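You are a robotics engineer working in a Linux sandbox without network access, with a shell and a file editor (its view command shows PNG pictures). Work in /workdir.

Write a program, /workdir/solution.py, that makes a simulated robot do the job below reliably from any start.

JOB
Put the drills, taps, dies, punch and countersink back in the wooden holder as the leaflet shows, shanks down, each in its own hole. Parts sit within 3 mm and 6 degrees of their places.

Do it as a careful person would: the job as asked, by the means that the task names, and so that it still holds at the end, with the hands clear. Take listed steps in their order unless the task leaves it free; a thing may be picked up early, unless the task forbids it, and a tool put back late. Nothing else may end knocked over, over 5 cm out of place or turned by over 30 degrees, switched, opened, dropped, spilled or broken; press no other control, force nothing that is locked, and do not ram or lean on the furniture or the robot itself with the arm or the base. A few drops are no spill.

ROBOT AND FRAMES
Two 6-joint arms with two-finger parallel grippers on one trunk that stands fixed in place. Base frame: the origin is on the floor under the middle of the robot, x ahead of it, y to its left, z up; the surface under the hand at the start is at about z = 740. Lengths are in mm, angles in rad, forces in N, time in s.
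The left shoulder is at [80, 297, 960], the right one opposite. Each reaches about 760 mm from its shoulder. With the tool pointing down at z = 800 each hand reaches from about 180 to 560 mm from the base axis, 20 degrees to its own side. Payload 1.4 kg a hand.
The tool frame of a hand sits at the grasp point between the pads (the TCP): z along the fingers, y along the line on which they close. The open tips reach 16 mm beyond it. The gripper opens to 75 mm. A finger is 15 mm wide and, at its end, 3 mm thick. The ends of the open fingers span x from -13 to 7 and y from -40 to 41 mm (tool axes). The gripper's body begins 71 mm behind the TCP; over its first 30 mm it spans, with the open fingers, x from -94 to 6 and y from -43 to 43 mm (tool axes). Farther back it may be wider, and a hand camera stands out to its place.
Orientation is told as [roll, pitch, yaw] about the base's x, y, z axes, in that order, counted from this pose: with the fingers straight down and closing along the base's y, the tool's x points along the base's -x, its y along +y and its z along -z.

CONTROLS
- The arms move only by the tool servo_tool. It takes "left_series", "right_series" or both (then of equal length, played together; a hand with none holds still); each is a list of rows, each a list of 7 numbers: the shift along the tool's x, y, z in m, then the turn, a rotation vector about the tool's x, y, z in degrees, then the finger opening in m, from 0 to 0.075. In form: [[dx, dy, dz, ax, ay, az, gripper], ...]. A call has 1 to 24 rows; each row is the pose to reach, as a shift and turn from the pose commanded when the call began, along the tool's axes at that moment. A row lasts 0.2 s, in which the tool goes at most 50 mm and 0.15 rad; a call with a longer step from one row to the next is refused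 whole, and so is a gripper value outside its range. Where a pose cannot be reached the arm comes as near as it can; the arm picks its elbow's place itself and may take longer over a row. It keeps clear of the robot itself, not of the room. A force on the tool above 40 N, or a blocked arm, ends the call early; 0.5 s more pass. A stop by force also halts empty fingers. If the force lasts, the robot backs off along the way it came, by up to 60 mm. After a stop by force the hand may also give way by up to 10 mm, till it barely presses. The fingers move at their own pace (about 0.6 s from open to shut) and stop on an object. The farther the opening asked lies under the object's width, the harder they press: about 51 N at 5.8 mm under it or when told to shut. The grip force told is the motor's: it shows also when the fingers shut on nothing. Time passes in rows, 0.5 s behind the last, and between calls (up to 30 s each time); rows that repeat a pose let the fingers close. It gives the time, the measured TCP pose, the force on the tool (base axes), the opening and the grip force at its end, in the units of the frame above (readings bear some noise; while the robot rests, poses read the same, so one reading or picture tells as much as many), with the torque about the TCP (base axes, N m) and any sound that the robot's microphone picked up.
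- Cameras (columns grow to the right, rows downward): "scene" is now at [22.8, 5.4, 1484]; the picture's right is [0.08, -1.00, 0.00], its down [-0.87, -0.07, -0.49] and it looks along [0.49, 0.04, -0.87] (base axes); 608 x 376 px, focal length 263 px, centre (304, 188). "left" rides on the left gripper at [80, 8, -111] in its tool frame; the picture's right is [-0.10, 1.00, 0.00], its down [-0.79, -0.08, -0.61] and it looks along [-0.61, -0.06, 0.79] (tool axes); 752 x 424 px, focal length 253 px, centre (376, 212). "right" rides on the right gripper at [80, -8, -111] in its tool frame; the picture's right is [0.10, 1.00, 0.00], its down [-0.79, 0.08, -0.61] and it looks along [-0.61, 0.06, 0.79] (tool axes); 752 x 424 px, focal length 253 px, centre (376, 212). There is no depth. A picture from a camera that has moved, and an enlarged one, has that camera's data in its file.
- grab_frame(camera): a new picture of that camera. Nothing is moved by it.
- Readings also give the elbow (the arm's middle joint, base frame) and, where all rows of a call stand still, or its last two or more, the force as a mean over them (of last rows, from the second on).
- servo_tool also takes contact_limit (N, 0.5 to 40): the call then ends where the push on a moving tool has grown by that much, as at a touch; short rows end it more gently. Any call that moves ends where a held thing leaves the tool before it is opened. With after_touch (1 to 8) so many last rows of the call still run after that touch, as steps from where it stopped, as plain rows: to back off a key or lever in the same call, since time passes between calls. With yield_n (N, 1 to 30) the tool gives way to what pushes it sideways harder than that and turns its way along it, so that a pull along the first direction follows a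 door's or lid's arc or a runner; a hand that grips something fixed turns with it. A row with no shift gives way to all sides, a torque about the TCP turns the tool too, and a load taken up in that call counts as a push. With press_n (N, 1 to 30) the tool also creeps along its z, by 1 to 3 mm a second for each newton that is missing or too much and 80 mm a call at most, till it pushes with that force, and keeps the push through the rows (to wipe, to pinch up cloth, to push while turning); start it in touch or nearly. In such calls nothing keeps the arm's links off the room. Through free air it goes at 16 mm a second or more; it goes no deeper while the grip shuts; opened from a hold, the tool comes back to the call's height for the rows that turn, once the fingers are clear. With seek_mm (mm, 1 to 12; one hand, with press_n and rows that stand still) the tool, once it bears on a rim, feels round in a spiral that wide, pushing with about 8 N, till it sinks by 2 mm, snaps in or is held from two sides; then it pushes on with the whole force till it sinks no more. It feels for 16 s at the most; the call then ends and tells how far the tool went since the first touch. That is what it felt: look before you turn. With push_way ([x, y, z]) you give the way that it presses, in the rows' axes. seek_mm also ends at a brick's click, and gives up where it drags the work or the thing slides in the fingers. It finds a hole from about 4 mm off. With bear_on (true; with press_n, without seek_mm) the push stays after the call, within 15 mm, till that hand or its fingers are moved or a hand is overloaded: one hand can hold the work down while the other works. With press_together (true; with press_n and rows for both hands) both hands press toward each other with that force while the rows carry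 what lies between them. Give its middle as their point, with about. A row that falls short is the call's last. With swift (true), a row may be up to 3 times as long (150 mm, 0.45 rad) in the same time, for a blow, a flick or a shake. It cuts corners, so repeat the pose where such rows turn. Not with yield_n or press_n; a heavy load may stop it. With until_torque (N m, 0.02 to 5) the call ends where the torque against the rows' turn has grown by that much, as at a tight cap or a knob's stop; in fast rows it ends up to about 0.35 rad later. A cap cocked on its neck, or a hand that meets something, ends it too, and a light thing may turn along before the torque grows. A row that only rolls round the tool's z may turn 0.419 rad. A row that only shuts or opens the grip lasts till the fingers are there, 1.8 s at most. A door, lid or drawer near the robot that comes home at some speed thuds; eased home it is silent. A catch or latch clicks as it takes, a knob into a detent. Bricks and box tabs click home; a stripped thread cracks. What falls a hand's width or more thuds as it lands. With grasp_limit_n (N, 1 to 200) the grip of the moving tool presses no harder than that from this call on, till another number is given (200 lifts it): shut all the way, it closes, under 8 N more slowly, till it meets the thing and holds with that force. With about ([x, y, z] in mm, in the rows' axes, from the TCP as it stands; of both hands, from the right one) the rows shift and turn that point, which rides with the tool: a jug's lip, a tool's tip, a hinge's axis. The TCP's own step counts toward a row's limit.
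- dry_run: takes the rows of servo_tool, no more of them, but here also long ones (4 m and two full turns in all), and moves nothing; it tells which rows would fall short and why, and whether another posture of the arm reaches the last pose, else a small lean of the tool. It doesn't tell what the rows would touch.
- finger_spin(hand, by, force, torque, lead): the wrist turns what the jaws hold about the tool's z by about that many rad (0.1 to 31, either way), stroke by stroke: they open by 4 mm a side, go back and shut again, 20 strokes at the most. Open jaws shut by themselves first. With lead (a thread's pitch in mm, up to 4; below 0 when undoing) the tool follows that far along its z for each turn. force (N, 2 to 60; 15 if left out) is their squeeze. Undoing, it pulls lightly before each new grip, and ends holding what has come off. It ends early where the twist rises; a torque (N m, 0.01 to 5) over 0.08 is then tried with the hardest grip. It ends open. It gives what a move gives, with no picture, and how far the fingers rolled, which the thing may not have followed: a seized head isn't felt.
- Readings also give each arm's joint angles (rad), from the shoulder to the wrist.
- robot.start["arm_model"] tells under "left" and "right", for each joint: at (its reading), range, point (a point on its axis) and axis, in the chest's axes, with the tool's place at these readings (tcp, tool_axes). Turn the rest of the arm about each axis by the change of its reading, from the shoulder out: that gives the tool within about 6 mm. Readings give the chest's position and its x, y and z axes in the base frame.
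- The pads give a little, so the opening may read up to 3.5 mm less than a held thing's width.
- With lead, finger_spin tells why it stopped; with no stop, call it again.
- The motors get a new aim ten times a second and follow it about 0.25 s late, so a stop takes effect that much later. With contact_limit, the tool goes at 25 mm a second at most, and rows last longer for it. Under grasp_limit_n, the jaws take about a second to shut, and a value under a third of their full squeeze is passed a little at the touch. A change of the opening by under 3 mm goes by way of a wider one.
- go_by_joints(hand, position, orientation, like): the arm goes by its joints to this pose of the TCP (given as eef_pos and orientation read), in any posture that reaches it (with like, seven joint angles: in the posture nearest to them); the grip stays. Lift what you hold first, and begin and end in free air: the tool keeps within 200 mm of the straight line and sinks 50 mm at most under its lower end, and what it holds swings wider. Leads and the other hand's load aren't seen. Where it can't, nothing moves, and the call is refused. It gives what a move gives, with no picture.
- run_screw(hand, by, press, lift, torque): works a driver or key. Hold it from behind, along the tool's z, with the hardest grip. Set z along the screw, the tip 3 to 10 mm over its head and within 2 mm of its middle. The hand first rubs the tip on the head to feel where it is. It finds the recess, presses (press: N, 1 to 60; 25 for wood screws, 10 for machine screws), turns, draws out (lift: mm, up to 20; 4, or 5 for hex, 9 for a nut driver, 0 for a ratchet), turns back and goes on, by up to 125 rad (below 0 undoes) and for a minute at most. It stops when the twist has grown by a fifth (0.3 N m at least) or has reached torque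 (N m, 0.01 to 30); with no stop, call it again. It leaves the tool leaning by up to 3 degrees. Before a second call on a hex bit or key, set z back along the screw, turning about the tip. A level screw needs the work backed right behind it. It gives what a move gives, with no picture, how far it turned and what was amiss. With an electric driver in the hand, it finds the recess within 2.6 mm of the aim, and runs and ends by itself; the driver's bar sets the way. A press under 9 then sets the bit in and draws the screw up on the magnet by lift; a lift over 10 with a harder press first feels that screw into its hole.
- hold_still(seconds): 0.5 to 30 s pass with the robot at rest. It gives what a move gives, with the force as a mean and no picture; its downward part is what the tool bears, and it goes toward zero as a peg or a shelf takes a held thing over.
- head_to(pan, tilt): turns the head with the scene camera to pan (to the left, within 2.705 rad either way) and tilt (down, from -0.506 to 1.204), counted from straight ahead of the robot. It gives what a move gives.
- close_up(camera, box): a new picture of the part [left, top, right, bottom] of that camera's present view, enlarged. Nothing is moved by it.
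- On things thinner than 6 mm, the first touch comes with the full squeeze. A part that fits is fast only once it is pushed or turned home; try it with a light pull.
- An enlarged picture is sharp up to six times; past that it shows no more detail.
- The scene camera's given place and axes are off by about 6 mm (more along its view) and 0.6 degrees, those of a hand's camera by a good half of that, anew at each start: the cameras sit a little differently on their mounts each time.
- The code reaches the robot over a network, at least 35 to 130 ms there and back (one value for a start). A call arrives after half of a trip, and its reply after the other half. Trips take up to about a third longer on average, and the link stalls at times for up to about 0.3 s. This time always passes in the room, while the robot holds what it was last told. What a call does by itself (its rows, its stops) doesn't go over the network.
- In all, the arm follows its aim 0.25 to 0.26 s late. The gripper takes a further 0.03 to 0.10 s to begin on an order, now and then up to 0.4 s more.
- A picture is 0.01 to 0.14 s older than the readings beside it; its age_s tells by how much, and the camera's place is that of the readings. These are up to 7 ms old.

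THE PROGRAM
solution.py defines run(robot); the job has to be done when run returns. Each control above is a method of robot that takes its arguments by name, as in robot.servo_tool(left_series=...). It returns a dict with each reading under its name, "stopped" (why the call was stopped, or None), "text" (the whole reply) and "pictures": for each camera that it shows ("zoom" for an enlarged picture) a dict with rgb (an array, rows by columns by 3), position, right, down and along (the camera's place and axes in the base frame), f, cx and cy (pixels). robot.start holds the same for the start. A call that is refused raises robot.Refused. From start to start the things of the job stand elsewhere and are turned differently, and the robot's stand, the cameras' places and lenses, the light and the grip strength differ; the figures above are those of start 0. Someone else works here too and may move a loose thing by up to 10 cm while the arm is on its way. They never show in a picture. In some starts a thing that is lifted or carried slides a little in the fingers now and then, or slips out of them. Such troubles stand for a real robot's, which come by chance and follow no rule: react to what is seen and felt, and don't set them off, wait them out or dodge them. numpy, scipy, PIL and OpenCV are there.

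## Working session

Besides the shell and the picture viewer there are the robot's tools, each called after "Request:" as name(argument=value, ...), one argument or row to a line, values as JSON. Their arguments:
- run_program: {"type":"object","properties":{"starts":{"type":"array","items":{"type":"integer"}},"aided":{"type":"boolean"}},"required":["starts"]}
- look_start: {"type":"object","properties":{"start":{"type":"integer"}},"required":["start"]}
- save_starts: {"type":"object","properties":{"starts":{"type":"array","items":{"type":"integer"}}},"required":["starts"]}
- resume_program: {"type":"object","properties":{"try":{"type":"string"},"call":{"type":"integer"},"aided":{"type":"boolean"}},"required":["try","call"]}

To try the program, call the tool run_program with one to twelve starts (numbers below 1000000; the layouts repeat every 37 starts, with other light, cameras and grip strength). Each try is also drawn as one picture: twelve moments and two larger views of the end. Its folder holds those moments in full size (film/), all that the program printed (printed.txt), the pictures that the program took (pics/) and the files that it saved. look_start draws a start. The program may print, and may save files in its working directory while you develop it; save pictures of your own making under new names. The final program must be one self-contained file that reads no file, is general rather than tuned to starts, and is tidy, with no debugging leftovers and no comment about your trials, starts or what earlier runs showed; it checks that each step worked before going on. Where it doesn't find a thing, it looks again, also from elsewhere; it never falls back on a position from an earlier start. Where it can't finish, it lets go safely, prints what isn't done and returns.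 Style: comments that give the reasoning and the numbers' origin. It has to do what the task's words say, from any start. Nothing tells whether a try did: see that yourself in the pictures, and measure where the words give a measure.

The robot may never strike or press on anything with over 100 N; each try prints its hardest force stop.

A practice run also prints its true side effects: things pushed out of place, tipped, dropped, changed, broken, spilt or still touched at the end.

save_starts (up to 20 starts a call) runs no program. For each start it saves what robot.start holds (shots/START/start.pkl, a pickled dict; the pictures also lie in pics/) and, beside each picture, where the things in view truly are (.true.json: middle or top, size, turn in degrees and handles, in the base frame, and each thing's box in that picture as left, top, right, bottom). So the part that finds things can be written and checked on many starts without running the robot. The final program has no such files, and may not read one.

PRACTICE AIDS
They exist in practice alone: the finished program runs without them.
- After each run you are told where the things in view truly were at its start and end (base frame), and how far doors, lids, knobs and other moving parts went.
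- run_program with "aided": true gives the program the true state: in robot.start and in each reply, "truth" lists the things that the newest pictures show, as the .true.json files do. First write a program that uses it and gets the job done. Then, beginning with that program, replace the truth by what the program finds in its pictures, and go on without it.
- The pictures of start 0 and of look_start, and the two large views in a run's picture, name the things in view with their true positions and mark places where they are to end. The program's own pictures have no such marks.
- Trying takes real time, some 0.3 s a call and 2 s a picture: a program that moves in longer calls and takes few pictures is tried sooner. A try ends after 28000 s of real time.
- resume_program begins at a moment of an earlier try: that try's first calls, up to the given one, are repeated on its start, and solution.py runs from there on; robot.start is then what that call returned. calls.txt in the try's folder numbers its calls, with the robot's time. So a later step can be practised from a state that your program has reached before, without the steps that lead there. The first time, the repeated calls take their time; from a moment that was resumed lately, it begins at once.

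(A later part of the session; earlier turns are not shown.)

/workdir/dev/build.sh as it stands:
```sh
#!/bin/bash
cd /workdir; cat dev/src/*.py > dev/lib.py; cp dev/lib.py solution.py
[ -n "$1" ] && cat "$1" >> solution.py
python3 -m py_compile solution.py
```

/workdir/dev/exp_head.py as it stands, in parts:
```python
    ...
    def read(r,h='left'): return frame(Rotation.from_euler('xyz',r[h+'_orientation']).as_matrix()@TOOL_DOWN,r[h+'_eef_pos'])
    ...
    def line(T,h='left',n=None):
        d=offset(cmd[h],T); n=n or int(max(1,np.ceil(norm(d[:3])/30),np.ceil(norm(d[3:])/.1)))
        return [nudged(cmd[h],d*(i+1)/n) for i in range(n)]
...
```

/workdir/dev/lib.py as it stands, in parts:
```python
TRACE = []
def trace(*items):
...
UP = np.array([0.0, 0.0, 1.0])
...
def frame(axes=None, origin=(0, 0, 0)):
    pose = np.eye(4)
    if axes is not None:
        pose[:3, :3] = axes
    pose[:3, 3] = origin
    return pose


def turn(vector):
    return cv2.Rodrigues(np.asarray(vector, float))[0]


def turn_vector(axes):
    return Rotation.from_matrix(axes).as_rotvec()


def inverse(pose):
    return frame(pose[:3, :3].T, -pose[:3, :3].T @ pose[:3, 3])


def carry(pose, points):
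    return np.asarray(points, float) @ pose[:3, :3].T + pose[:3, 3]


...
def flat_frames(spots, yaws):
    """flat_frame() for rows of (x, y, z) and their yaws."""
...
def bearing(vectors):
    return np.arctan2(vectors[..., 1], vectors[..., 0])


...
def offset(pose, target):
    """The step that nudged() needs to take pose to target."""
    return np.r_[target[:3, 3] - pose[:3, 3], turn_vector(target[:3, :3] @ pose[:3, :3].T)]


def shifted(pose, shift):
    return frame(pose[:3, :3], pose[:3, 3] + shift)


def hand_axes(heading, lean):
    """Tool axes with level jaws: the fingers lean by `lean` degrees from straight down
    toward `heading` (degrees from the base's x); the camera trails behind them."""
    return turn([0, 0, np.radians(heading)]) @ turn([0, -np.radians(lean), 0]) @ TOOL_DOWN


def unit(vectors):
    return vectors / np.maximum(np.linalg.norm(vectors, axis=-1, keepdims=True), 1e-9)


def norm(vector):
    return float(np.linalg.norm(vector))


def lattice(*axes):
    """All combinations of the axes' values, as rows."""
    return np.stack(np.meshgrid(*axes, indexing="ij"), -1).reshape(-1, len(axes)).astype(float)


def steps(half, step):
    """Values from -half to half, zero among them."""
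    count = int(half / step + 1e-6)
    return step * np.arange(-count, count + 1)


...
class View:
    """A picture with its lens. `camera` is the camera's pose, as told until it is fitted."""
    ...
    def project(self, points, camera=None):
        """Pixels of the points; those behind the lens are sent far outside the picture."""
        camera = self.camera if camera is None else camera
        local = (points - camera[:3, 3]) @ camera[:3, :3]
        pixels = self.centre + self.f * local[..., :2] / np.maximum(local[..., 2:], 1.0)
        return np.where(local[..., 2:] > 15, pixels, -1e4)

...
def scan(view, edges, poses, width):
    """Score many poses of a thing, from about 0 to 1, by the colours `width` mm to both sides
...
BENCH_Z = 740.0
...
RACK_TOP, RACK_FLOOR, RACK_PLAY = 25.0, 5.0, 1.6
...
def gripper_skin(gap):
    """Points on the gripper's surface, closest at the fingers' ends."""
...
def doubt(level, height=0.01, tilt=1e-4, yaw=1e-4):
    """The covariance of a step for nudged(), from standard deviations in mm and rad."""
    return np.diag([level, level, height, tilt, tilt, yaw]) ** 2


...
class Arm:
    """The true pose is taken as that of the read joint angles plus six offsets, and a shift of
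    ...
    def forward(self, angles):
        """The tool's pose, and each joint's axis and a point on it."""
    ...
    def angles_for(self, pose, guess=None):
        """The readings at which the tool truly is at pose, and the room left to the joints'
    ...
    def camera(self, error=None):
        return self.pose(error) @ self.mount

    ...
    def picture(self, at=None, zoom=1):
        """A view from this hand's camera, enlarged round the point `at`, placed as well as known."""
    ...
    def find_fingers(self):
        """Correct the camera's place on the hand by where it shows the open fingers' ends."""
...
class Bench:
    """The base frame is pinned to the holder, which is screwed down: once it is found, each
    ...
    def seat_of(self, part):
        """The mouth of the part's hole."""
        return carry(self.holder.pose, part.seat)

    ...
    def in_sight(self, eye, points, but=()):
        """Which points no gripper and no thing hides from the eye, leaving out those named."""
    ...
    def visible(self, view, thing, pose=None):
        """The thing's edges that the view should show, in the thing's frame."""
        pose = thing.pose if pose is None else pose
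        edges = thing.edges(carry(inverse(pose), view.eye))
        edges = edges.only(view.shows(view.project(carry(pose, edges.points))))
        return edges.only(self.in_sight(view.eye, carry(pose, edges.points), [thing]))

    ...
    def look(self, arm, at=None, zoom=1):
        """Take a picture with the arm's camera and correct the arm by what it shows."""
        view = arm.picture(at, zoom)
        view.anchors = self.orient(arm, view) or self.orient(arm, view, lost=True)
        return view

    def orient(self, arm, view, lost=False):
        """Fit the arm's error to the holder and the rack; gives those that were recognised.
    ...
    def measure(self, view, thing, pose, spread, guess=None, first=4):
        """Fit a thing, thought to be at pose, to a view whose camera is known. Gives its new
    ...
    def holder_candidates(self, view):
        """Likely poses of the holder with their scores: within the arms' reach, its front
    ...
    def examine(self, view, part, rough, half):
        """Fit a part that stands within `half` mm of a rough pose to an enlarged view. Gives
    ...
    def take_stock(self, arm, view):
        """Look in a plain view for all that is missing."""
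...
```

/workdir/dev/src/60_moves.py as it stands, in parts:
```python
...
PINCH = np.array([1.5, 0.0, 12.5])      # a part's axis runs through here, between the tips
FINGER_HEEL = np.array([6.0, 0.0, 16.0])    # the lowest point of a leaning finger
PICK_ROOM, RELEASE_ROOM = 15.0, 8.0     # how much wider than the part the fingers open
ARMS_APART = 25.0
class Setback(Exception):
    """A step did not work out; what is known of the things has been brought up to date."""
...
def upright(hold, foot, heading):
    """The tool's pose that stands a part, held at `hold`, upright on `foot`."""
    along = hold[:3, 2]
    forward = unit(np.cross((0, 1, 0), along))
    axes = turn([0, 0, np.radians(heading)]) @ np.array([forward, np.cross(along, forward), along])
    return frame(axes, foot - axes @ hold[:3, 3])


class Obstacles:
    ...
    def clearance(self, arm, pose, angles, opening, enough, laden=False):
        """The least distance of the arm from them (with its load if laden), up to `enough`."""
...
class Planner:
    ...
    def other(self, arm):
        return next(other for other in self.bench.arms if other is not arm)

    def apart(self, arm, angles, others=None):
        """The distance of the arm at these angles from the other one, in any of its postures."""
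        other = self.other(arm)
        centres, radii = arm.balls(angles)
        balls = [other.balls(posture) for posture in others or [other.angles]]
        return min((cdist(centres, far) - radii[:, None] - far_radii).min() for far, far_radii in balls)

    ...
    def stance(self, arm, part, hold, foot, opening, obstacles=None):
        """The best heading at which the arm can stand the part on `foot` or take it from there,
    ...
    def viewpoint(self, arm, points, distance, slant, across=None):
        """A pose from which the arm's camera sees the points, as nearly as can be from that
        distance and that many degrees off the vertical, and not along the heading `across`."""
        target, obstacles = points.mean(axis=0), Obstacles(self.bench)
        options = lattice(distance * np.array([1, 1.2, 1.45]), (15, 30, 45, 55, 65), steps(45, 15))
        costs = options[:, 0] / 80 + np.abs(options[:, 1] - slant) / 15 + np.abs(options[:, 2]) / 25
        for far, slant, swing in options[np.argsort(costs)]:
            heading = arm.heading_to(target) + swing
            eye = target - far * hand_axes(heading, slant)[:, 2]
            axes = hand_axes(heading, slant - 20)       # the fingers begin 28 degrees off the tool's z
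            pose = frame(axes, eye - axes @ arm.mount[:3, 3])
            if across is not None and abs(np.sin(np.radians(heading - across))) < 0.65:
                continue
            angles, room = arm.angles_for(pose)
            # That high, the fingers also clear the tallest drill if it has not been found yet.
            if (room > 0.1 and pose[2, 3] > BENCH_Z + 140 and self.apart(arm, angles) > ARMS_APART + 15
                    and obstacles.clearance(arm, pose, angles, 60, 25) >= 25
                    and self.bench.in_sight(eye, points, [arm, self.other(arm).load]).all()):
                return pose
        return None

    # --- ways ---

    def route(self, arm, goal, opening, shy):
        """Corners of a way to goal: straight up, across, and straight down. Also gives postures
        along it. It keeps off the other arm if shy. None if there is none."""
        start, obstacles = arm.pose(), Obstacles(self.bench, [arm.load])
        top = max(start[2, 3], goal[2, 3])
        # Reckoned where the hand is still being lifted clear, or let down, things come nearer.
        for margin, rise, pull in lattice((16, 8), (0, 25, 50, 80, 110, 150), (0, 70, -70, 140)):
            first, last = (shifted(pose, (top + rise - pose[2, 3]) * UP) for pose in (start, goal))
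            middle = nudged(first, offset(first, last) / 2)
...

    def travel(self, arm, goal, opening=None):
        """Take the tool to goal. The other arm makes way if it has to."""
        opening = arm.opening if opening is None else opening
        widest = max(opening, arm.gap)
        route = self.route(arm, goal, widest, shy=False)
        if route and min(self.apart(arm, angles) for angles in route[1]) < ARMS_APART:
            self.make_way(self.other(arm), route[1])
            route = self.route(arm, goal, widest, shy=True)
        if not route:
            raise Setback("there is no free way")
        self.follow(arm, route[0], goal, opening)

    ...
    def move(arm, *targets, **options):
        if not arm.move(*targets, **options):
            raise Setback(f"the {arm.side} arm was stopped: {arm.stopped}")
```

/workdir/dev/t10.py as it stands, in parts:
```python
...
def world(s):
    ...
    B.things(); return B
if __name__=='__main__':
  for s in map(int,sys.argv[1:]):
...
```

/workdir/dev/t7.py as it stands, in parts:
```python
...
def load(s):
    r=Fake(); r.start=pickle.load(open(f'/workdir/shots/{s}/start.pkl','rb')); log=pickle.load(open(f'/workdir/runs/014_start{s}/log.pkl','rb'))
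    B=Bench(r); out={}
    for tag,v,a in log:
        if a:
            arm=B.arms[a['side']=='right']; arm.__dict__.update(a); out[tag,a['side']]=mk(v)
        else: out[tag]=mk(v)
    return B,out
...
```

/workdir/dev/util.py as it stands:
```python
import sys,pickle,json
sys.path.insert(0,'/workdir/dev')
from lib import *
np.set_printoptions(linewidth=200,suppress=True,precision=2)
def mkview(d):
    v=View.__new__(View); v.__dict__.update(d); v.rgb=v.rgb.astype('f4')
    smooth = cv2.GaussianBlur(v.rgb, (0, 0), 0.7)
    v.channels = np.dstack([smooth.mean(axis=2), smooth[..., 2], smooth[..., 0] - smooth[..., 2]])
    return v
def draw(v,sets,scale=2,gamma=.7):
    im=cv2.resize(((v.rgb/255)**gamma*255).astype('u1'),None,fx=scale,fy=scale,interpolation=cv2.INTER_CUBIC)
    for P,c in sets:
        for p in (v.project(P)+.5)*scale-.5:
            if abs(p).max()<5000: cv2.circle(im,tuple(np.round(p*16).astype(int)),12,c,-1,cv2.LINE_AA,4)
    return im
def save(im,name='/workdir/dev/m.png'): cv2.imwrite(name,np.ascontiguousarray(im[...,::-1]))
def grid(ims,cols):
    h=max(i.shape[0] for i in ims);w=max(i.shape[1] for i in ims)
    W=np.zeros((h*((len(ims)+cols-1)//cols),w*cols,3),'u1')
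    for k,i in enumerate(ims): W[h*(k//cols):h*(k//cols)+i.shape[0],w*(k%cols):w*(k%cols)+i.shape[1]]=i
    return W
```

```bash
cd /workdir/dev && python3 - <<'E'
p='src/60_moves.py'; s=open(p).read()
s=s.replace('''            if across is not None and abs(np.sin(np.radians(heading - across))) < 0.65:
                continue
            angles, room = arm.angles_for(pose)
            # That high, the fingers also clear the tallest drill if it has not been found yet.
            if (room > 0.1 and pose[2, 3] > BENCH_Z + 140 and self.apart(arm, angles) > ARMS_APART + 15
                    and obstacles.clearance(arm, pose, angles, 60, 25) >= 25
                    and self.bench.in_sight(eye, points, [arm, self.other(arm).load]).all()):
                return pose
        return None
''','''            angles, room = arm.angles_for(pose)
            # That high, the fingers also clear the tallest drill if it has not been found yet.
            if (room > 0.1 and pose[2, 3] > BENCH_Z + 140 and self.apart(arm, angles) > ARMS_APART + 15
                    and self.sees(arm, pose, points, across)
                    and obstacles.clearance(arm, pose, angles, 60, 25) >= 25):
                return pose
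        return None

    def sees(self, arm, pose, points, across=None):
        """Whether the arm's camera, with the tool at pose, has the points in clear view. To add
        to a view along the heading `across`, it has to look from the side, and not too steeply."""
        eye = (pose @ arm.mount)[:3, 3]
        sight = points.mean(axis=0) - eye
        x, y, z = unit(sight) @ pose[:3, :3]
        aside = across is None or abs(np.sin(bearing(sight) - np.radians(across))) > 0.6 and sight[2] > -0.8 * norm(sight)
        return (aside and norm(sight) < 470 and 0.15 < -x / z < 0.48 and abs(y / z) < 0.5
                and self.bench.in_sight(eye, points, [arm, self.other(arm).load]).all())
''')
s=s.replace('''    def travel(self, arm, goal, opening=None):
        """Take the tool to goal. The other arm makes way if it has to."""
        opening = arm.opening if opening is None else opening
        widest = max(opening, arm.gap)
        route = self.route(arm, goal, widest, shy=False)
        if route and min(self.apart(arm, angles) for angles in route[1]) < ARMS_APART:
''','''    def travel(self, arm, goal, opening=None, onward=()):
        """Take the tool to goal. An idle other arm makes way, also for the poses `onward`."""
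        opening = arm.opening if opening is None else opening
        widest, busy = max(opening, arm.gap), self.other(arm).load is not None
        route = self.route(arm, goal, widest, shy=busy)
        if route and not busy:
            route[1].extend(arm.angles_for(pose, route[1][-1])[0] for pose in onward)
        if route and not busy and min(self.apart(arm, angles) for angles in route[1]) < ARMS_APART:
''')
open(p,'w').write(s)
E
cat > src/70_job.py <<'E'
# ---------------------------------------------------------------------------------------
# The job
# ---------------------------------------------------------------------------------------

# Spots in the holder's frame that are looked at, in turn, for things that are missing.
SEARCH_SPOTS = ((-40, 170), (-120, -330), (60, -330), (90, -90), (-150, -60), (90, 150), (-140, 280))


class Job:
    def __init__(self, robot):
        self.robot = robot
        self.bench = Bench(robot)
        self.planner = Planner(self.bench)

    # --- finding things ---

    def find_holder(self):
        """Spread the hands high over the bench, then take the likeliest holder that the hands'
        cameras confirm."""
        bench = self.bench
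        for ahead, aside, lean in ((290, 230, 5), (260, 330, 15), (330, 150, 10)):
            for arm in bench.arms:
                spot = (ahead, aside * np.sign(arm.base[1]), BENCH_Z + 230)
                self.planner.move(arm, frame(hand_axes(0, lean), spot), opening=60)
                arm.find_fingers()
            views = [arm.picture() for arm in bench.arms]
            scene = View(self.robot.grab_frame(camera="scene")["pictures"]["scene"])
            for source in (scene, *views):
                for _, bench.holder.pose in sorted(bench.holder_candidates(source), key=lambda c: -c[0])[:2]:
                    oriented = [(arm, view) for arm, view in zip(bench.arms, views) if bench.orient(arm, view, True)]
                    for arm, view in oriented:
                        bench.take_stock(arm, view)
                    if oriented:
                        return True
        return False

    def search(self, parts):
        """Look over the bench from near by until these parts are found."""
        bench, planner = self.bench, self.planner
        for spot in SEARCH_SPOTS:
            if all(part.place for part in parts):
                return
            point = carry(bench.holder.pose, [(*spot, 10)])
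            for arm in sorted(bench.arms, key=lambda arm: norm(point - arm.base)):
                pose = planner.viewpoint(arm, point, 300, 30)
                if pose is not None:
                    planner.travel(arm, pose, 60)
                    arm.find_fingers()
                    bench.take_stock(arm, bench.look(arm))
                    break

    def sight(self, arm, part):
        """Measure the part from the hand that is about to take it. Someone may have moved it."""
        bench = self.bench
        view = bench.look(arm, carry(part.pose, (0, 0, min(part.length, 20))), 2)
        if part.place == "rack":
            if bench.rack not in view.anchors:
                raise Setback("the rack is not where it was")
            share = bench.measure(view, part, part.pose, doubt(0.7, tilt=0.02), first=2)[2]
            trace("present", part.name, share)
        else:
            share, pose = bench.examine(view, part, part.pose, 10)
            if share:
                part.pose = pose
        if share < 0.3:
            part.place = part.pose = None
            raise Setback(f"the {part.name} is not where it was")

    # --- taking a part ---

    def pick(self, part, goal):
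        """Take the part in a way that lets it be put on `goal`. Gives the arm that has it."""
        bench, planner = self.bench, self.planner
        grip = planner.grip(part, part.pose[:3, 3], goal)
        if not grip:
            raise Setback(f"no hand can take the {part.name}")
        arm, hold, heading = grip

        def over(lift):
            return upright(hold, part.pose[:3, 3] + lift * UP, heading)

        clear = part.length - carry(inverse(hold), FINGER_HEEL)[2] + 22     # fingers over its top
        planner.travel(arm, over(clear), 2 * part.radius + PICK_ROOM, onward=[over(0)])
        bench.look(arm)
        self.sight(arm, part)
        if norm(offset(arm.pose(), over(clear))[:2]) > 2:
            planner.move(arm, over(clear - 8))
        allowed = np.array([1.5, 0.15 * part.length]) if part.kind == "die" else np.array([2.0, 4.0])
        for attempt in range(5):
            planner.move(arm, over(12), over(0), row_mm=12)
            self.sight(arm, part)
            miss = offset(arm.pose(), over(0))
            trace("pick miss", miss[:3], np.degrees(miss[3:]))
            if np.all(np.array([norm(miss[:2]), abs(miss[2])]) < allowed * (1 + attempt / 5)):
                break
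        else:
            raise Setback(f"the fingers do not come to rest at the {part.name}")
        arm.grip(0, rows=4)
        trace("gap", part.name, arm.gap)
        if not self.holds(arm, part):
            arm.grip(2 * part.radius + PICK_ROOM)
            raise Setback(f"the {part.name} is not between the fingers")
        arm.load, arm.hold, part.place = part, inverse(arm.pose()) @ part.pose, "hand"
        arm.hold[1, 3] -= carry(arm.hold, carry(inverse(hold), PINCH))[1]      # the jaws centre it
        planner.move(arm, shifted(arm.pose(), (RACK_TOP + 5) * UP), row_mm=10)
        return arm

    @staticmethod
    def holds(arm, part):
        """The pads give, so the gap may read up to 3.5 mm under the part's width."""
        return -4.5 < arm.gap - 2 * part.radius < 2

    # --- putting it down ---

    def post_watcher(self, arm, spot, heading):
        """Have the other hand's camera look at the spot from the side. Gives the arms that see it."""
        planner, watcher = self.planner, self.planner.other(arm)
        points = spot + np.outer((4, 12, 22), UP)
        if not planner.sees(watcher, watcher.pose(), points, heading):
            pose = planner.viewpoint(watcher, points, 290, 55, heading)
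            if pose is None:
                return [arm]
            planner.travel(watcher, pose, 60)
            self.bench.look(watcher)
        return [watcher, arm]

    def gauge(self, arm, lookers, slid=False):
        """Measure how the part sits in the fingers; gives its pose. If it may have slid, or swung
        about the line between the pads, all such poses are tried first."""
        bench, part = self.bench, arm.load
        pose = arm.pose() @ arm.hold
        views = [bench.look(looker, pose[:3, 3], np.clip(norm(looker.camera()[:3, 3] - pose[:3, 3]) / 90, 2.5, 4))
                 for looker in lookers]
        pose = arm.pose() @ arm.hold

        def likeliest(poses, width, costs):
            models = [bench.visible(view, part, pose) for view in views]
            scores = sum(scan(view, edges, poses, width) for view, edges in zip(views, models) if len(edges))
            return poses[np.argmax(scores - costs)]

        if slid:
            grid = lattice(np.arange(-6, 30, 1.5), np.radians(steps(30, 1.5)))
            swings = [frame(turn([0, swing, 0]), PINCH - turn([0, swing, 0]) @ PINCH) for swing in grid[:, 1]]
            slides = flat_frames(np.outer(-grid[:, 0], UP), 0)
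            pose = likeliest(arm.pose() @ np.array(swings) @ arm.hold @ slides, 1.5, np.abs(grid) @ (0.002, 0.1))
        shifts = lattice(steps(3, 1), steps(3, 1), steps(3, 1))
        pose = likeliest(flat_frames(shifts, 0) @ pose, 1.0, 0.005 * np.linalg.norm(shifts, axis=1))
        spread, shares = doubt(2, 2, 0.03), []
        for view in views:
            pose, spread, share, shown = bench.measure(view, part, pose, spread, first=2)
            shares.append(share)
        trace("gauge", shares, [len(view.anchors) for view in views], offset(arm.pose() @ arm.hold, pose)[:3], np.degrees(offset(arm.pose() @ arm.hold, pose)[3:5]))
        if max(shares) < 0.35:
            raise Setback(f"the {part.name} cannot be made out in the fingers")
        arm.hold = inverse(arm.pose()) @ pose
        return pose

    def insert(self, arm):
        """Bring the held part over its hole, line it up by sight, and let it down into it."""
        bench, planner, part = self.bench, self.planner, arm.load
        mouth = bench.seat_of(part)
        opening = 2 * part.radius + RELEASE_ROOM
        score, heading = planner.stance(arm, part, arm.hold, mouth - part.depth * UP, opening)

        def over(lift):
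            return upright(arm.hold, mouth + lift * UP, heading)

        planner.travel(arm, over(25), onward=[over(-part.depth)])
        bench.look(arm)
        lookers = self.post_watcher(arm, mouth, heading)
        self.gauge(arm, lookers, slid=True)
        # The base joint has backlash, so it is always brought in from the same side.
        aside = 5 * np.cross(UP, unit((mouth - arm.base) * [1, 1, 0]))
        for attempt in range(8):
            planner.move(arm, shifted(over(20), aside), over(12), over(4), row_mm=8)
            miss = self.gauge(arm, lookers)[:3, 3] - mouth
            trace("hover miss", miss)
            if norm(miss[:2]) > 0.8 + 0.1 * attempt:
                continue
            planner.move(arm, shifted(arm.pose(), -(miss[2] + part.depth + 1) * UP), row_mm=5, touching=True)
            pose = self.gauge(arm, lookers) if part.kind == "die" else arm.pose() @ arm.hold
            trace("sunk", pose[:3, 3] - mouth, arm.force)
            if mouth[2] - pose[2, 3] > (1.2 if part.kind == "die" else part.depth / 2):
                break
            planner.move(arm, shifted(arm.pose(), 15 * UP))
        else:
            raise Setback(f"the {part.name} does not go into its hole")
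        self.release(arm, opening)
        part.place, part.pose = "seat", bench.holder.pose @ frame(None, part.seat - part.depth * UP)
        planner.move(arm, shifted(arm.pose(), 30 * UP), row_mm=12)

    def release(self, arm, opening):
        arm.grip(opening, rows=3)
        arm.load = arm.hold = None

    def put_back(self, part):
        if part.place is None:
            self.search([part])
        arm = self.pick(part, self.bench.seat_of(part) - part.depth * UP)
        self.insert(arm)

    def work(self):
        self.find_holder()
        self.search(self.bench.parts)
        for part in self.bench.parts:
            self.put_back(part)


def run(robot):
    Job(robot).work()
E
cat > harness.py <<'E'


# ---- dev harness ----
import pickle, time, traceback, json
_run = run
class Counted:
    def __init__(s, r): s.r = r; s.n = 0; s.start = r.start; s.Refused = r.Refused; s.clock = 0
    def __getattr__(s, name):
        f = getattr(s.r, name)
        def g(*a, **k):
            s.n += 1; out = f(*a, **k); s.clock = out.get('clock', s.clock)
            if out.get('stopped'): trace('STOPPED', s.n, out['stopped'])
            t = out.get('text', '')
            for l in t.splitlines():
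                if any(w in l.lower() for w in ('sound', 'thud', 'click', 'short', 'heard')): trace('TEXT', s.n, l[:200])
            return out
        return g
LOG = []
def run(robot):
    R = Counted(robot); t0 = time.time()
    _trace = globals()['trace']
    globals()['trace'] = lambda *a: _trace(f'#{R.n}', *a)
    _pic, _meas = Arm.picture, Bench.measure
    def pic(self, *a, **k):
        v = _pic(self, *a, **k); v.n = R.n; return v
    def meas(self, view, thing, *a, **k):
        out = _meas(self, view, thing, *a, **k)
        e = self.visible(view, thing, out[0])
        LOG.append((getattr(view, 'n', -1), view.camera, getattr(thing, 'name', 'rack'), out[0], out[2], carry(out[0], e.points).astype('f4')))
        return out
    Arm.picture, Bench.measure = pic, meas
    _init = Job.__init__; J = []
    def init(self, r): _init(self, r); J.append(self)
    Job.__init__ = init
    try: _run(R)
    except BaseException as e:
        TRACE.append(traceback.format_exc()); print('EXC', repr(e)[:150])
    finally:
        open('trace.txt', 'w').write('\n'.join(TRACE) + '\n')
        b = J[0].bench
        pickle.dump((LOG, b.holder.pose), open('log.pkl', 'wb'))
        print('calls', R.n, 'clock', round(R.clock), 'real', round(time.time() - t0), 'seated', sum(p.place == 'seat' for p in b.parts))
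E
./build.sh dev/harness.py
```

```text
(no output)
```

Request:
run_program(
  starts=[0],
)

```text
start 0: the program ran to its end; ended at 17 s after 33 calls; force stops 0; side effects: none; picture: runs/015_start0/film.png
truly, at the start (base frame, mm): smallest twist drill middle [397.0, 228.0, 782.0], turned -80.0 degrees; smallest thread tap middle [303.0, 253.0, 773.0], turned -40.0 degrees; small twist drill middle [310.0, 212.0, 784.0], turned 0.0 degrees; small thread tap middle [389.0, 269.0, 780.0], turned 40.0 degrees; large twist drill middle [433.0, 277.0, 789.0], turned 80.0 degrees; large thread tap middle [440.0, 235.0, 782.0], turned 120.0 degrees; largest twist drill middle [259.0, 246.0, 798.0], turned 160.0 degrees; largest thread tap middle [353.0, 220.0, 785.0], turned -160.0 degrees; red dot punch middle [346.0, 261.0, 789.0], turned -120.0 degrees; gold countersink middle [250.0, 107.0, 767.0], turned 87.0 degrees; smallest thread die middle [273.0, -131.0, 744.0], turned -139.0 degrees; small thread die middle [247.0, -198.0, 745.0], turned -114.0 degrees; large thread die middle [233.0, -3.0, 747.0], turned -75.0 degrees; largest thread die middle [354.0, -313.0, 749.0], turned -5.0 degrees; white wash rack middle [350.0, 240.0, 752.0], turned -80.0 degrees; leaflet middle [543.0, 22.0, 887.0], turned -89.0 degrees
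truly, at the end (base frame, mm): smallest twist drill middle [397.0, 228.0, 782.0], turned -80.0 degrees; smallest thread tap middle [303.0, 253.0, 773.0], turned -40.0 degrees; small twist drill middle [310.0, 212.0, 784.0], turned 0.0 degrees; small thread tap middle [389.0, 269.0, 780.0], turned 40.0 degrees; large twist drill middle [433.0, 277.0, 789.0], turned 80.0 degrees; large thread tap middle [440.0, 235.0, 782.0], turned 120.0 degrees; largest twist drill middle [259.0, 246.0, 798.0], turned 160.0 degrees; largest thread tap middle [353.0, 220.0, 785.0], turned -160.0 degrees; red dot punch middle [346.0, 261.0, 789.0], turned -120.0 degrees; gold countersink middle [250.0, 107.0, 767.0], turned 87.0 degrees; smallest thread die middle [273.0, -131.0, 744.0], turned -139.0 degrees; small thread die middle [247.0, -198.0, 745.0], turned -114.0 degrees; large thread die middle [233.0, -3.0, 747.0], turned -75.0 degrees; largest thread die middle [354.0, -313.0, 749.0], turned -5.0 degrees; white wash rack middle [350.0, 240.0, 752.0], turned -80.0 degrees; pin link middle [245.0, -428.0, 760.0], turned -83.0 degrees
EXC Setback('the fingers do not come to rest at the 14 mm drill')
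calls 33 clock 16 real 23 seated 0
```

```bash
cd /workdir/runs/015_start0; cut -c1-170 trace.txt | grep -v "^ " | head -90; ls pics | head -5; head -12 calls.txt | cut -c1-150
```

```text
#7 orient left True [694] [0.64] [8.16 -2.7 -3.43 0 -0.02 0.04] [0 0]
#7 orient right True [646] [0.94] [3.78 -3.19 -1.67 0 -0.01 0.04] [0 0]
#7 leaflet 0.32 [59 -68 0]
#7 rack [0.99 0.72 0.87] [0.88 0.68 0.88] [0.65 0.53 0.76] [0.61 0.5 0.75] [0.61 0.49 0.79] [0.61 0.44 0.86] [0.49 0.4 0.83] [0.59 0.44 0.82]
#7 likely 0.81 [-126 -212 0]
#8 examine M16 die [-128.93 -203.77 0.15] [0.05 1]
#8 examine M12 die [-131.39 -213.86 -0.28] [0.07 1]
#8 examine M10 die [-123.6 -215.26 0.38] [0.19 1]
#8 examine M8 die [-125.1 -217.02 -3.47] [0.61 1]
#8 die 0.51
#8 likely 0.8 [-141 10 0]
#9 examine M16 die [-130.79 15.52 -0.02] [0.14 1]
#9 examine M12 die [-135.02 16.82 0.03] [0.09 1]
#9 examine M10 die [-138.79 15.09 -0.1] [0.13 1]
#9 likely 0.79 [-144 31 0]
#10 examine M16 die [-154.81 24.26 -0.01] [0.07 0.71]
#10 examine M12 die [-152.89 22.55 0.15] [0.05 1]
#10 examine M10 die [-148.2 35.53 -0.05] [0.03 1]
#10 likely 0.74 [-165 -86 0]
#11 examine M16 die [-161.23 -87.5 -0.2] [0.17 1]
#11 examine M12 die [-164.47 -90.3 -5.67] [0.64 1]
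#11 die 0.4
#11 examine M10 die [-160.79 -93.03 -1.35] [0.18 1]
#11 likely 0.72 [120 154 0]
#12 examine M16 die [110.54 156.46 0.17] [0.22 0.9]
#12 examine M10 die [121.73 148.6 -0.16] [0.24 0.81]
#12 likely 0.65 [-123 187 0]
#13 examine M16 die [-110.35 180.08 0] [0 0.43]
#13 examine M10 die [-130.1 168.08 -0.12] [0.31 0.21]
#13 likely 0.63 [-63 199 0]
#14 examine M16 die [-56.24 193.06 0.12] [0.31 0.47]
#14 examine M10 die [-62.33 187.03 0.06] [0.01 0.37]
#14 likely 0.61 [6 31 0]
#15 examine M16 die [10.73 12.28 -0.25] [0.13 0.39]
#15 examine M10 die [-2.41 22.04 0.37] [0.11 0.51]
#15 likely 0.58 [144 151 0]
#16 examine M16 die [139.59 155.76 0.57] [0.23 0.94]
#16 examine M10 die [128.36 148.41 -0.83] [0.2 0.81]
#16 leaflet 0.52 [111 -64 0]
#16 likely 0.77 [-153 -281 0]
#17 examine M16 die [-154.38 -272.61 0.13] [0.05 1]
#17 examine M10 die [-151.31 -280.75 -7.73] [0.87 1]
#17 die 0.48
#17 likely 0.71 [-45 -395 0]
#18 examine M16 die [-44 -396.38 -4.55] [0.91 1]
#18 die 0.49
#18 grip 14 mm drill 17 [left [30 -15.99]]
#20 TEXT 20 left hand out of reach, approached as far as the arm can: row 2 (row 2: the arm would meet the robot's body; short by 25.0 mm and 0.017 rad)
#21 orient left False [701 158] [0.68 0.74] [-1.88 -1.09 1.44 -0 -0 -0] [-0.46 0.73]
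#22 orient left False [664 158] [0.59 0.74] [-1.47 0.27 1.71 0 0 0] [-0.49 0.3]
#22 present 14 mm drill 0.39
#23 TEXT 23 left hand out of reach, approached as far as the arm can: row 1 (row 1: the arm would meet the robot's body; short by 28.0 mm and 0.017 rad)
#24 TEXT 24 left hand out of reach, approached as far as the arm can: row 1 (row 1: the arm would meet the robot's body; short by 8.0 mm and 0.017 rad)
#25 orient left False [663 160] [0.62 0.77] [-0.6 0.12 0.47 0 -0 -0] [-0.31 0.06]
#25 present 14 mm drill 0.37
#25 pick miss [5.12 1.6 -98.09] [-0.14 -0.23 0.4]
#26 TEXT 26 left hand out of reach, approached as far as the arm can: row 1 (row 1: the arm would meet the robot's body; short by 8.0 mm and 0.0 rad)
#27 orient left False [664 160] [0.63 0.79] [-0.29 0.11 0.21 0 -0 0] [-0.21 0.12]
#27 present 14 mm drill 0.34
#27 pick miss [5.31 1.6 -98.29] [-0.15 -0.23 0.38]
#28 TEXT 28 left hand out of reach, approached as far as the arm can: row 1 (row 1: the arm would meet the robot's body; short by 8.0 mm and 0.0 rad)
#29 orient left False [664 160] [0.65 0.8] [-0.24 0.07 0.16 0 -0 0] [-0.15 0.1]
#29 present 14 mm drill 0.35
#29 pick miss [5.4 1.6 -98.33] [-0.16 -0.23 0.36]
#30 TEXT 30 left hand out of reach, approached as far as the arm can: row 1 (row 1: the arm would meet the robot's body; short by 9.0 mm and 0.0 rad)
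#31 orient left False [664 160] [0.66 0.82] [-0.21 0.08 0.1 0 0 0] [-0.13 0.11]
#31 present 14 mm drill 0.35
#31 pick miss [5.49 1.6 -98.4] [-0.17 -0.25 0.34]
#32 TEXT 32 left hand out of reach, approached as far as the arm can: row 1 (row 1: the arm would meet the robot's body; short by 8.0 mm and 0.017 rad)
#33 orient left False [664 160] [0.67 0.83] [-0.2 0.06 0.07 -0 0 0] [-0.12 0.13]
#33 present 14 mm drill 0.34
#33 pick miss [5.58 1.54 -98.45] [-0.16 -0.26 0.32]
Traceback (most recent call last):
<run_path>.Setback: the fingers do not come to rest at the 14 mm drill

000_left.json
000_left.png
000_right.json
000_right.png
000_scene.json
1 1.0 s servo_tool
2 1.1 s close_up
3 3.2 s servo_tool
4 3.3 s close_up
5 3.4 s grab_frame
6 3.5 s grab_frame
7 3.5 s grab_frame
8 6.8 s close_up
9 7.0 s close_up
10 7.1 s close_up
11 7.2 s close_up
12 7.3 s close_up
```

```bash
cd /workdir/dev; ls ../runs/015_start0/pics | sed -n 6,16p | tr '\n' ' '; cat ../runs/015_start0/pics/*008*.json | head -c 600; cat > ov.py <<'E'
# ov.py RUNDIR scale cols n[:name][:crop]... : overlays of logged measurements
from util import *
import glob
from PIL import Image
def getview(run,n,cam=None):
    f=sorted(glob.glob(f'{run}/pics/{n:03d}_*.png'))[0]; j=json.load(open(f[:-4]+'.json'))
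    j['rgb']=np.array(Image.open(f).convert('RGB')); v=View(j)
    if cam is not None: v.camera=cam
    return v
if __name__=='__main__':
    run=glob.glob(f'/workdir/runs/{sys.argv[1]}*')[0]; LOG,H=pickle.load(open(run+'/log.pkl','rb')); sc=float(sys.argv[2]); ims=[]
    for a in sys.argv[4:]:
        n,name,crop=(a.split(':')+['',''])[:3]; n=int(n); E=[e for e in LOG if e[0]==n and name in e[2]]
        v=getview(run,n,E[-1][1] if E else None); im=draw(v,[(E[-1][5],(255,0,0))] if E else [],sc,.8)
        if crop and E:
            c=(v.project(E[-1][5]).mean(0)*sc).astype(int); h=int(int(crop)*sc); im=im[max(0,c[1]-h):c[1]+h,max(0,c[0]-h):c[0]+h]
        im=np.ascontiguousarray(im); cv2.putText(im,str(n),(3,14),0,.5,(0,0,255),1); ims.append(im)
    save(grid(ims,int(sys.argv[3])))
E
python3 ov.py 015 2 3 8:M8:90 11:M12:110 17:M10:110 18:M16:120 22:drill:120 9
```

```text
000_scene.png 002_zoom.json 002_zoom.png 004_zoom.json 004_zoom.png 005_left.json 005_left.png 006_right.json 006_right.png 007_scene.json 007_scene.png {"position": [201.3, 236.4, 1072.3], "right": [0.0972, 0.9952, 0.0095], "down": [0.7328, -0.078, 0.6759], "along": [0.6734, -0.0587, -0.7369], "f": 1512.4, "cx": 2245.4, "cy": 973.4, "age_s": 0.092}
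```

View /workdir/dev/m.png

```text
read_image /workdir/dev/m.png failed: ret.returncode=1, ret.stderr=b'convert: the picture is 4512x1696 pixels; each side may be at most 4096\n'
```

```bash
cd /workdir/dev; python3 ov.py 015 1.5 3 8:M8:110 11:M12:130 17:M10:130 18:M16:130 22:drill:130 9:M10:130; python3 -c "
from PIL import Image;print(Image.open('m.png').size)"
```

```text
(1170, 780)
```

View /workdir/dev/m.png

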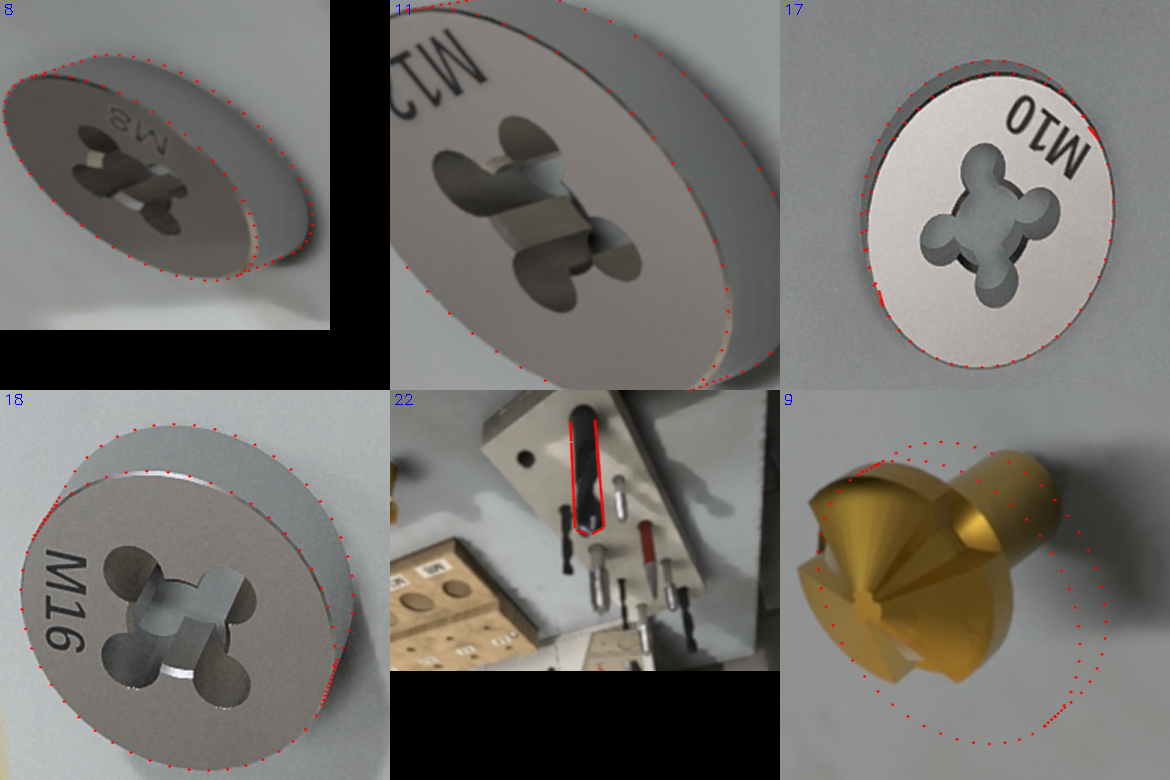

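```bash
cd /workdir/dev; cat > exp4.py <<'E'


import pickle,re
def run(robot):
    arms=[Arm(robot,'left'),Arm(robot,'right')]; log=[]
    for a,s in zip(arms,(1,-1)): a.move(frame(hand_axes(0,5),(290,s*230,970)),opening=30)
    a=arms[0]; rng=np.random.default_rng(0); first=True
    for k in range(330):
        az=rng.uniform(-85,25); h=az+rng.uniform(-60,60); lean=rng.uniform(0,60); z=rng.uniform(760,960)
        d=np.array([np.cos(np.radians(az)),np.sin(np.radians(az)),0])
        rs=[380,340,310,290,275,260,245,230,215,200,185,170,155]
        P=[frame(hand_axes(h,lean),np.r_[(a.base+r*d)[:2],z]) for r in rs]
        b=inverse(a.forward(a.aim)[0]); rows=[[*((b@p)[:3,3]/1000).tolist(),*np.degrees(turn_vector((b@p)[:3,:3])).tolist(),.03] for p in P]
        try: t=robot.dry_run(left_series=rows)['text']
        except robot.Refused as e: t='REF '+str(e)
        log.append((P,t))
    pickle.dump(log,open('log.pkl','wb'))
E
./build.sh dev/exp4.py
```

```text
(no output)
```

Request:
run_program(
  starts=[0],
)

```text
start 0: the program ran to its end; ended at 20 s after 332 calls; force stops 0; side effects: none; picture: runs/016_start0/film.png
truly, at the start (base frame, mm): smallest twist drill middle [397.0, 228.0, 782.0], turned -80.0 degrees; smallest thread tap middle [303.0, 253.0, 773.0], turned -40.0 degrees; small twist drill middle [310.0, 212.0, 784.0], turned 0.0 degrees; small thread tap middle [389.0, 269.0, 780.0], turned 40.0 degrees; large twist drill middle [433.0, 277.0, 789.0], turned 80.0 degrees; large thread tap middle [440.0, 235.0, 782.0], turned 120.0 degrees; largest twist drill middle [259.0, 246.0, 798.0], turned 160.0 degrees; largest thread tap middle [353.0, 220.0, 785.0], turned -160.0 degrees; red dot punch middle [346.0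, 261.0, 789.0], turned -120.0 degrees; gold countersink middle [250.0, 107.0, 767.0], turned 87.0 degrees; smallest thread die middle [273.0, -131.0, 744.0], turned -139.0 degrees; small thread die middle [247.0, -198.0, 745.0], turned -114.0 degrees; large thread die middle [233.0, -3.0, 747.0], turned -75.0 degrees; largest thread die middle [354.0, -313.0, 749.0], turned -5.0 degrees; white wash rack middle [350.0, 240.0, 752.0], turned -80.0 degrees; leaflet middle [543.0, 22.0, 887.0], turned -89.0 degrees
truly, at the end (base frame, mm): smallest twist drill middle [397.0, 228.0, 782.0], turned -80.0 degrees; smallest thread tap middle [303.0, 253.0, 773.0], turned -40.0 degrees; small twist drill middle [310.0, 212.0, 784.0], turned 0.0 degrees; small thread tap middle [389.0, 269.0, 780.0], turned 40.0 degrees; large twist drill middle [433.0, 277.0, 789.0], turned 80.0 degrees; large thread tap middle [440.0, 235.0, 782.0], turned 120.0 degrees; largest twist drill middle [259.0, 246.0, 798.0], turned 160.0 degrees; largest thread tap middle [353.0, 220.0, 785.0], turned -160.0 degrees; red dot punch middle [346.0, 261.0, 789.0], turned -120.0 degrees; gold countersink middle [250.0, 107.0, 767.0], turned 87.0 degrees; smallest thread die middle [273.0, -131.0, 744.0], turned -139.0 degrees; small thread die middle [247.0, -198.0, 745.0], turned -114.0 degrees; large thread die middle [233.0, -3.0, 747.0], turned -75.0 degrees; largest thread die middle [354.0, -313.0, 749.0], turned -5.0 degrees; white wash rack middle [350.0, 240.0, 752.0], turned -80.0 degrees; pin link middle [245.0, -428.0, 760.0], turned -83.0 degrees
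```

```bash
cd /workdir/dev; python3 - <<'E'
import pickle,re,collections
L=pickle.load(open('/workdir/runs/016_start0/log.pkl','rb'))
for k in (0,1,2): print(L[k][1][:900]); print()
c=collections.Counter(re.sub(r'[-\d.]+','N',m)[:90] for P,t in L for m in re.findall(r'row[^;\n]*',t)); print(c.most_common(8))
E
```

```text
every row is in reach

every row is in reach

left hand would fall short: row 7, 8, 9, 10, 11, 12, 13 (row 7: the arm would meet the robot's body; short by 13.0 mm and 0.0 rad; no clear posture reaches the last pose from here)

[('row is in reach', 121), ("row N, N, N, N, N, N, N, N, N, N, N, N, N (row N: the arm would meet the robot's body", 39), ("row N, N, N (row N: the arm would meet the robot's body", 26), ("row N (row N: the arm would meet the robot's body", 24), ("row N, N, N, N (row N: the arm would meet the robot's body", 21), ("row N, N (row N: the arm would meet the robot's body", 21), ("row N, N, N, N, N, N (row N: the arm would meet the robot's body", 14), ("row N, N, N, N, N (row N: the arm would meet the robot's body", 14)]
```

```bash
cd /workdir/dev; cat > t12.py <<'E'
from t10 import *
import re
from scipy.optimize import differential_evolution
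L=pickle.load(open('/workdir/runs/016_start0/log.pkl','rb'))
B=world(0); a=B.arms[0]; S=[]
for P,t in L:
    m=re.search(r'fall short: row ([\d, ]+) \(row \d+: (.*?);',t)
    if t.startswith('REF'): continue
    first=int(m.group(1).split(',')[0])-1 if m else len(P)
    if m and 'body' not in m.group(2): 
        continue
    if first>0: S.append((P[first-1],0))
    if m: S.append((P[first],1))
y=np.array([s[1] for s in S]); print(len(y),y.sum())
C=np.array([carry(p,(85,0,-125)) for p,_ in S])
im=np.full((520,1000,3),255,'u1')
for c,k in zip(C,y):
    col=(255,0,0) if k else (0,160,0)
    cv2.circle(im,(int(c[0]*1.2+50),int(510-(c[1]-20)*1.2)),2,col,-1)
    cv2.circle(im,(int(c[0]*1.2+550),int(510-(c[2]-720)*1.2)),2,col,-1)
for x in range(0,400,100):
    for o in (50,550): cv2.line(im,(int(x*1.2+o),0),(int(x*1.2+o),520),(200,200,200))
for yy in range(100,500,100): cv2.line(im,(0,int(510-(yy-20)*1.2)),(490,int(510-(yy-20)*1.2)),(200,200,200))
for z in range(800,1200,100): cv2.line(im,(510,int(510-(z-720)*1.2)),(1000,int(510-(z-720)*1.2)),(200,200,200))
save(im)
E
python3 -W ignore t12.py
```

```text
478 198
```

View /workdir/dev/m.png

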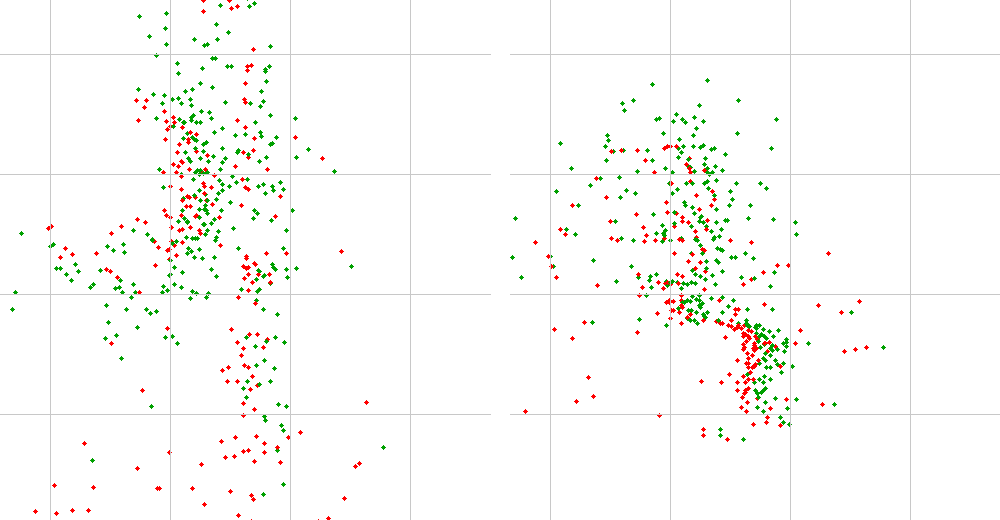

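```bash
cd /workdir/dev; cat >> t12.py <<'E'
sk=gripper_skin(30); W=np.array([carry(p,sk[::3]) for p,_ in S]); keep=np.array([p[1,3]>20 for p,_ in S]); W=W[keep]; y=y[keep]
def cl(q):
    box=np.maximum(W[...,0]-q[0],W[...,2]-q[1]).min(1)
    cyl=np.maximum(np.hypot(W[...,0]-q[4],W[...,1]-q[5])-q[2],W[...,2]-q[3]).min(1)
    return box,cyl
def cost(q):
    c=np.minimum(*cl(q)); return np.minimum(np.log1p(np.exp(np.where(y,c,-c)/2)),4).sum()
r=differential_evolution(cost,[(100,200),(800,950),(10,100),(900,1200),(40,100),(280,320)],seed=0,maxiter=40,popsize=10); print(r.x,r.fun)
b,c=cl(r.x); m=np.minimum(b,c); print(np.sort(m[y==1])[-25:].round(),np.sort(m[y==0])[:15].round())
SS=[s for s,k in zip(S,keep) if k]
for i in np.where((y==1)&(m>8))[0]:
    p=SS[i][0]; ang,room=a.angles_for(p); print(p[:3,3].round(),carry(p,(85,0,-125)).round(),ang,round(b[i]),round(c[i]))
E
python3 -W ignore t12.py
```

```text
478 198
[ 156.62  864.74   53.88 1009.36   57.1   295.54] 170.54467006021625
[ 1.  1.  1.  1.  1.  2.  2.  2.  2.  2.  2.  2.  2.  3.  3.  3.  3.  3.  4.  6.  7.  7.  7. 12. 23.] [-33. -32. -16. -15. -12. -11. -11. -10.  -9.  -7.  -6.  -6.  -6.  -5.  -5.]
[275. 294. 917.] [137. 299. 979.] [ 0.03 -0.57  2.53  0.63  1.57 -0.01] 90 12
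[160.  76. 903.] [ 75. 201. 899.] [ 1.31 -0.81  2.91  0.07  1.86  0.19] 24 23
```

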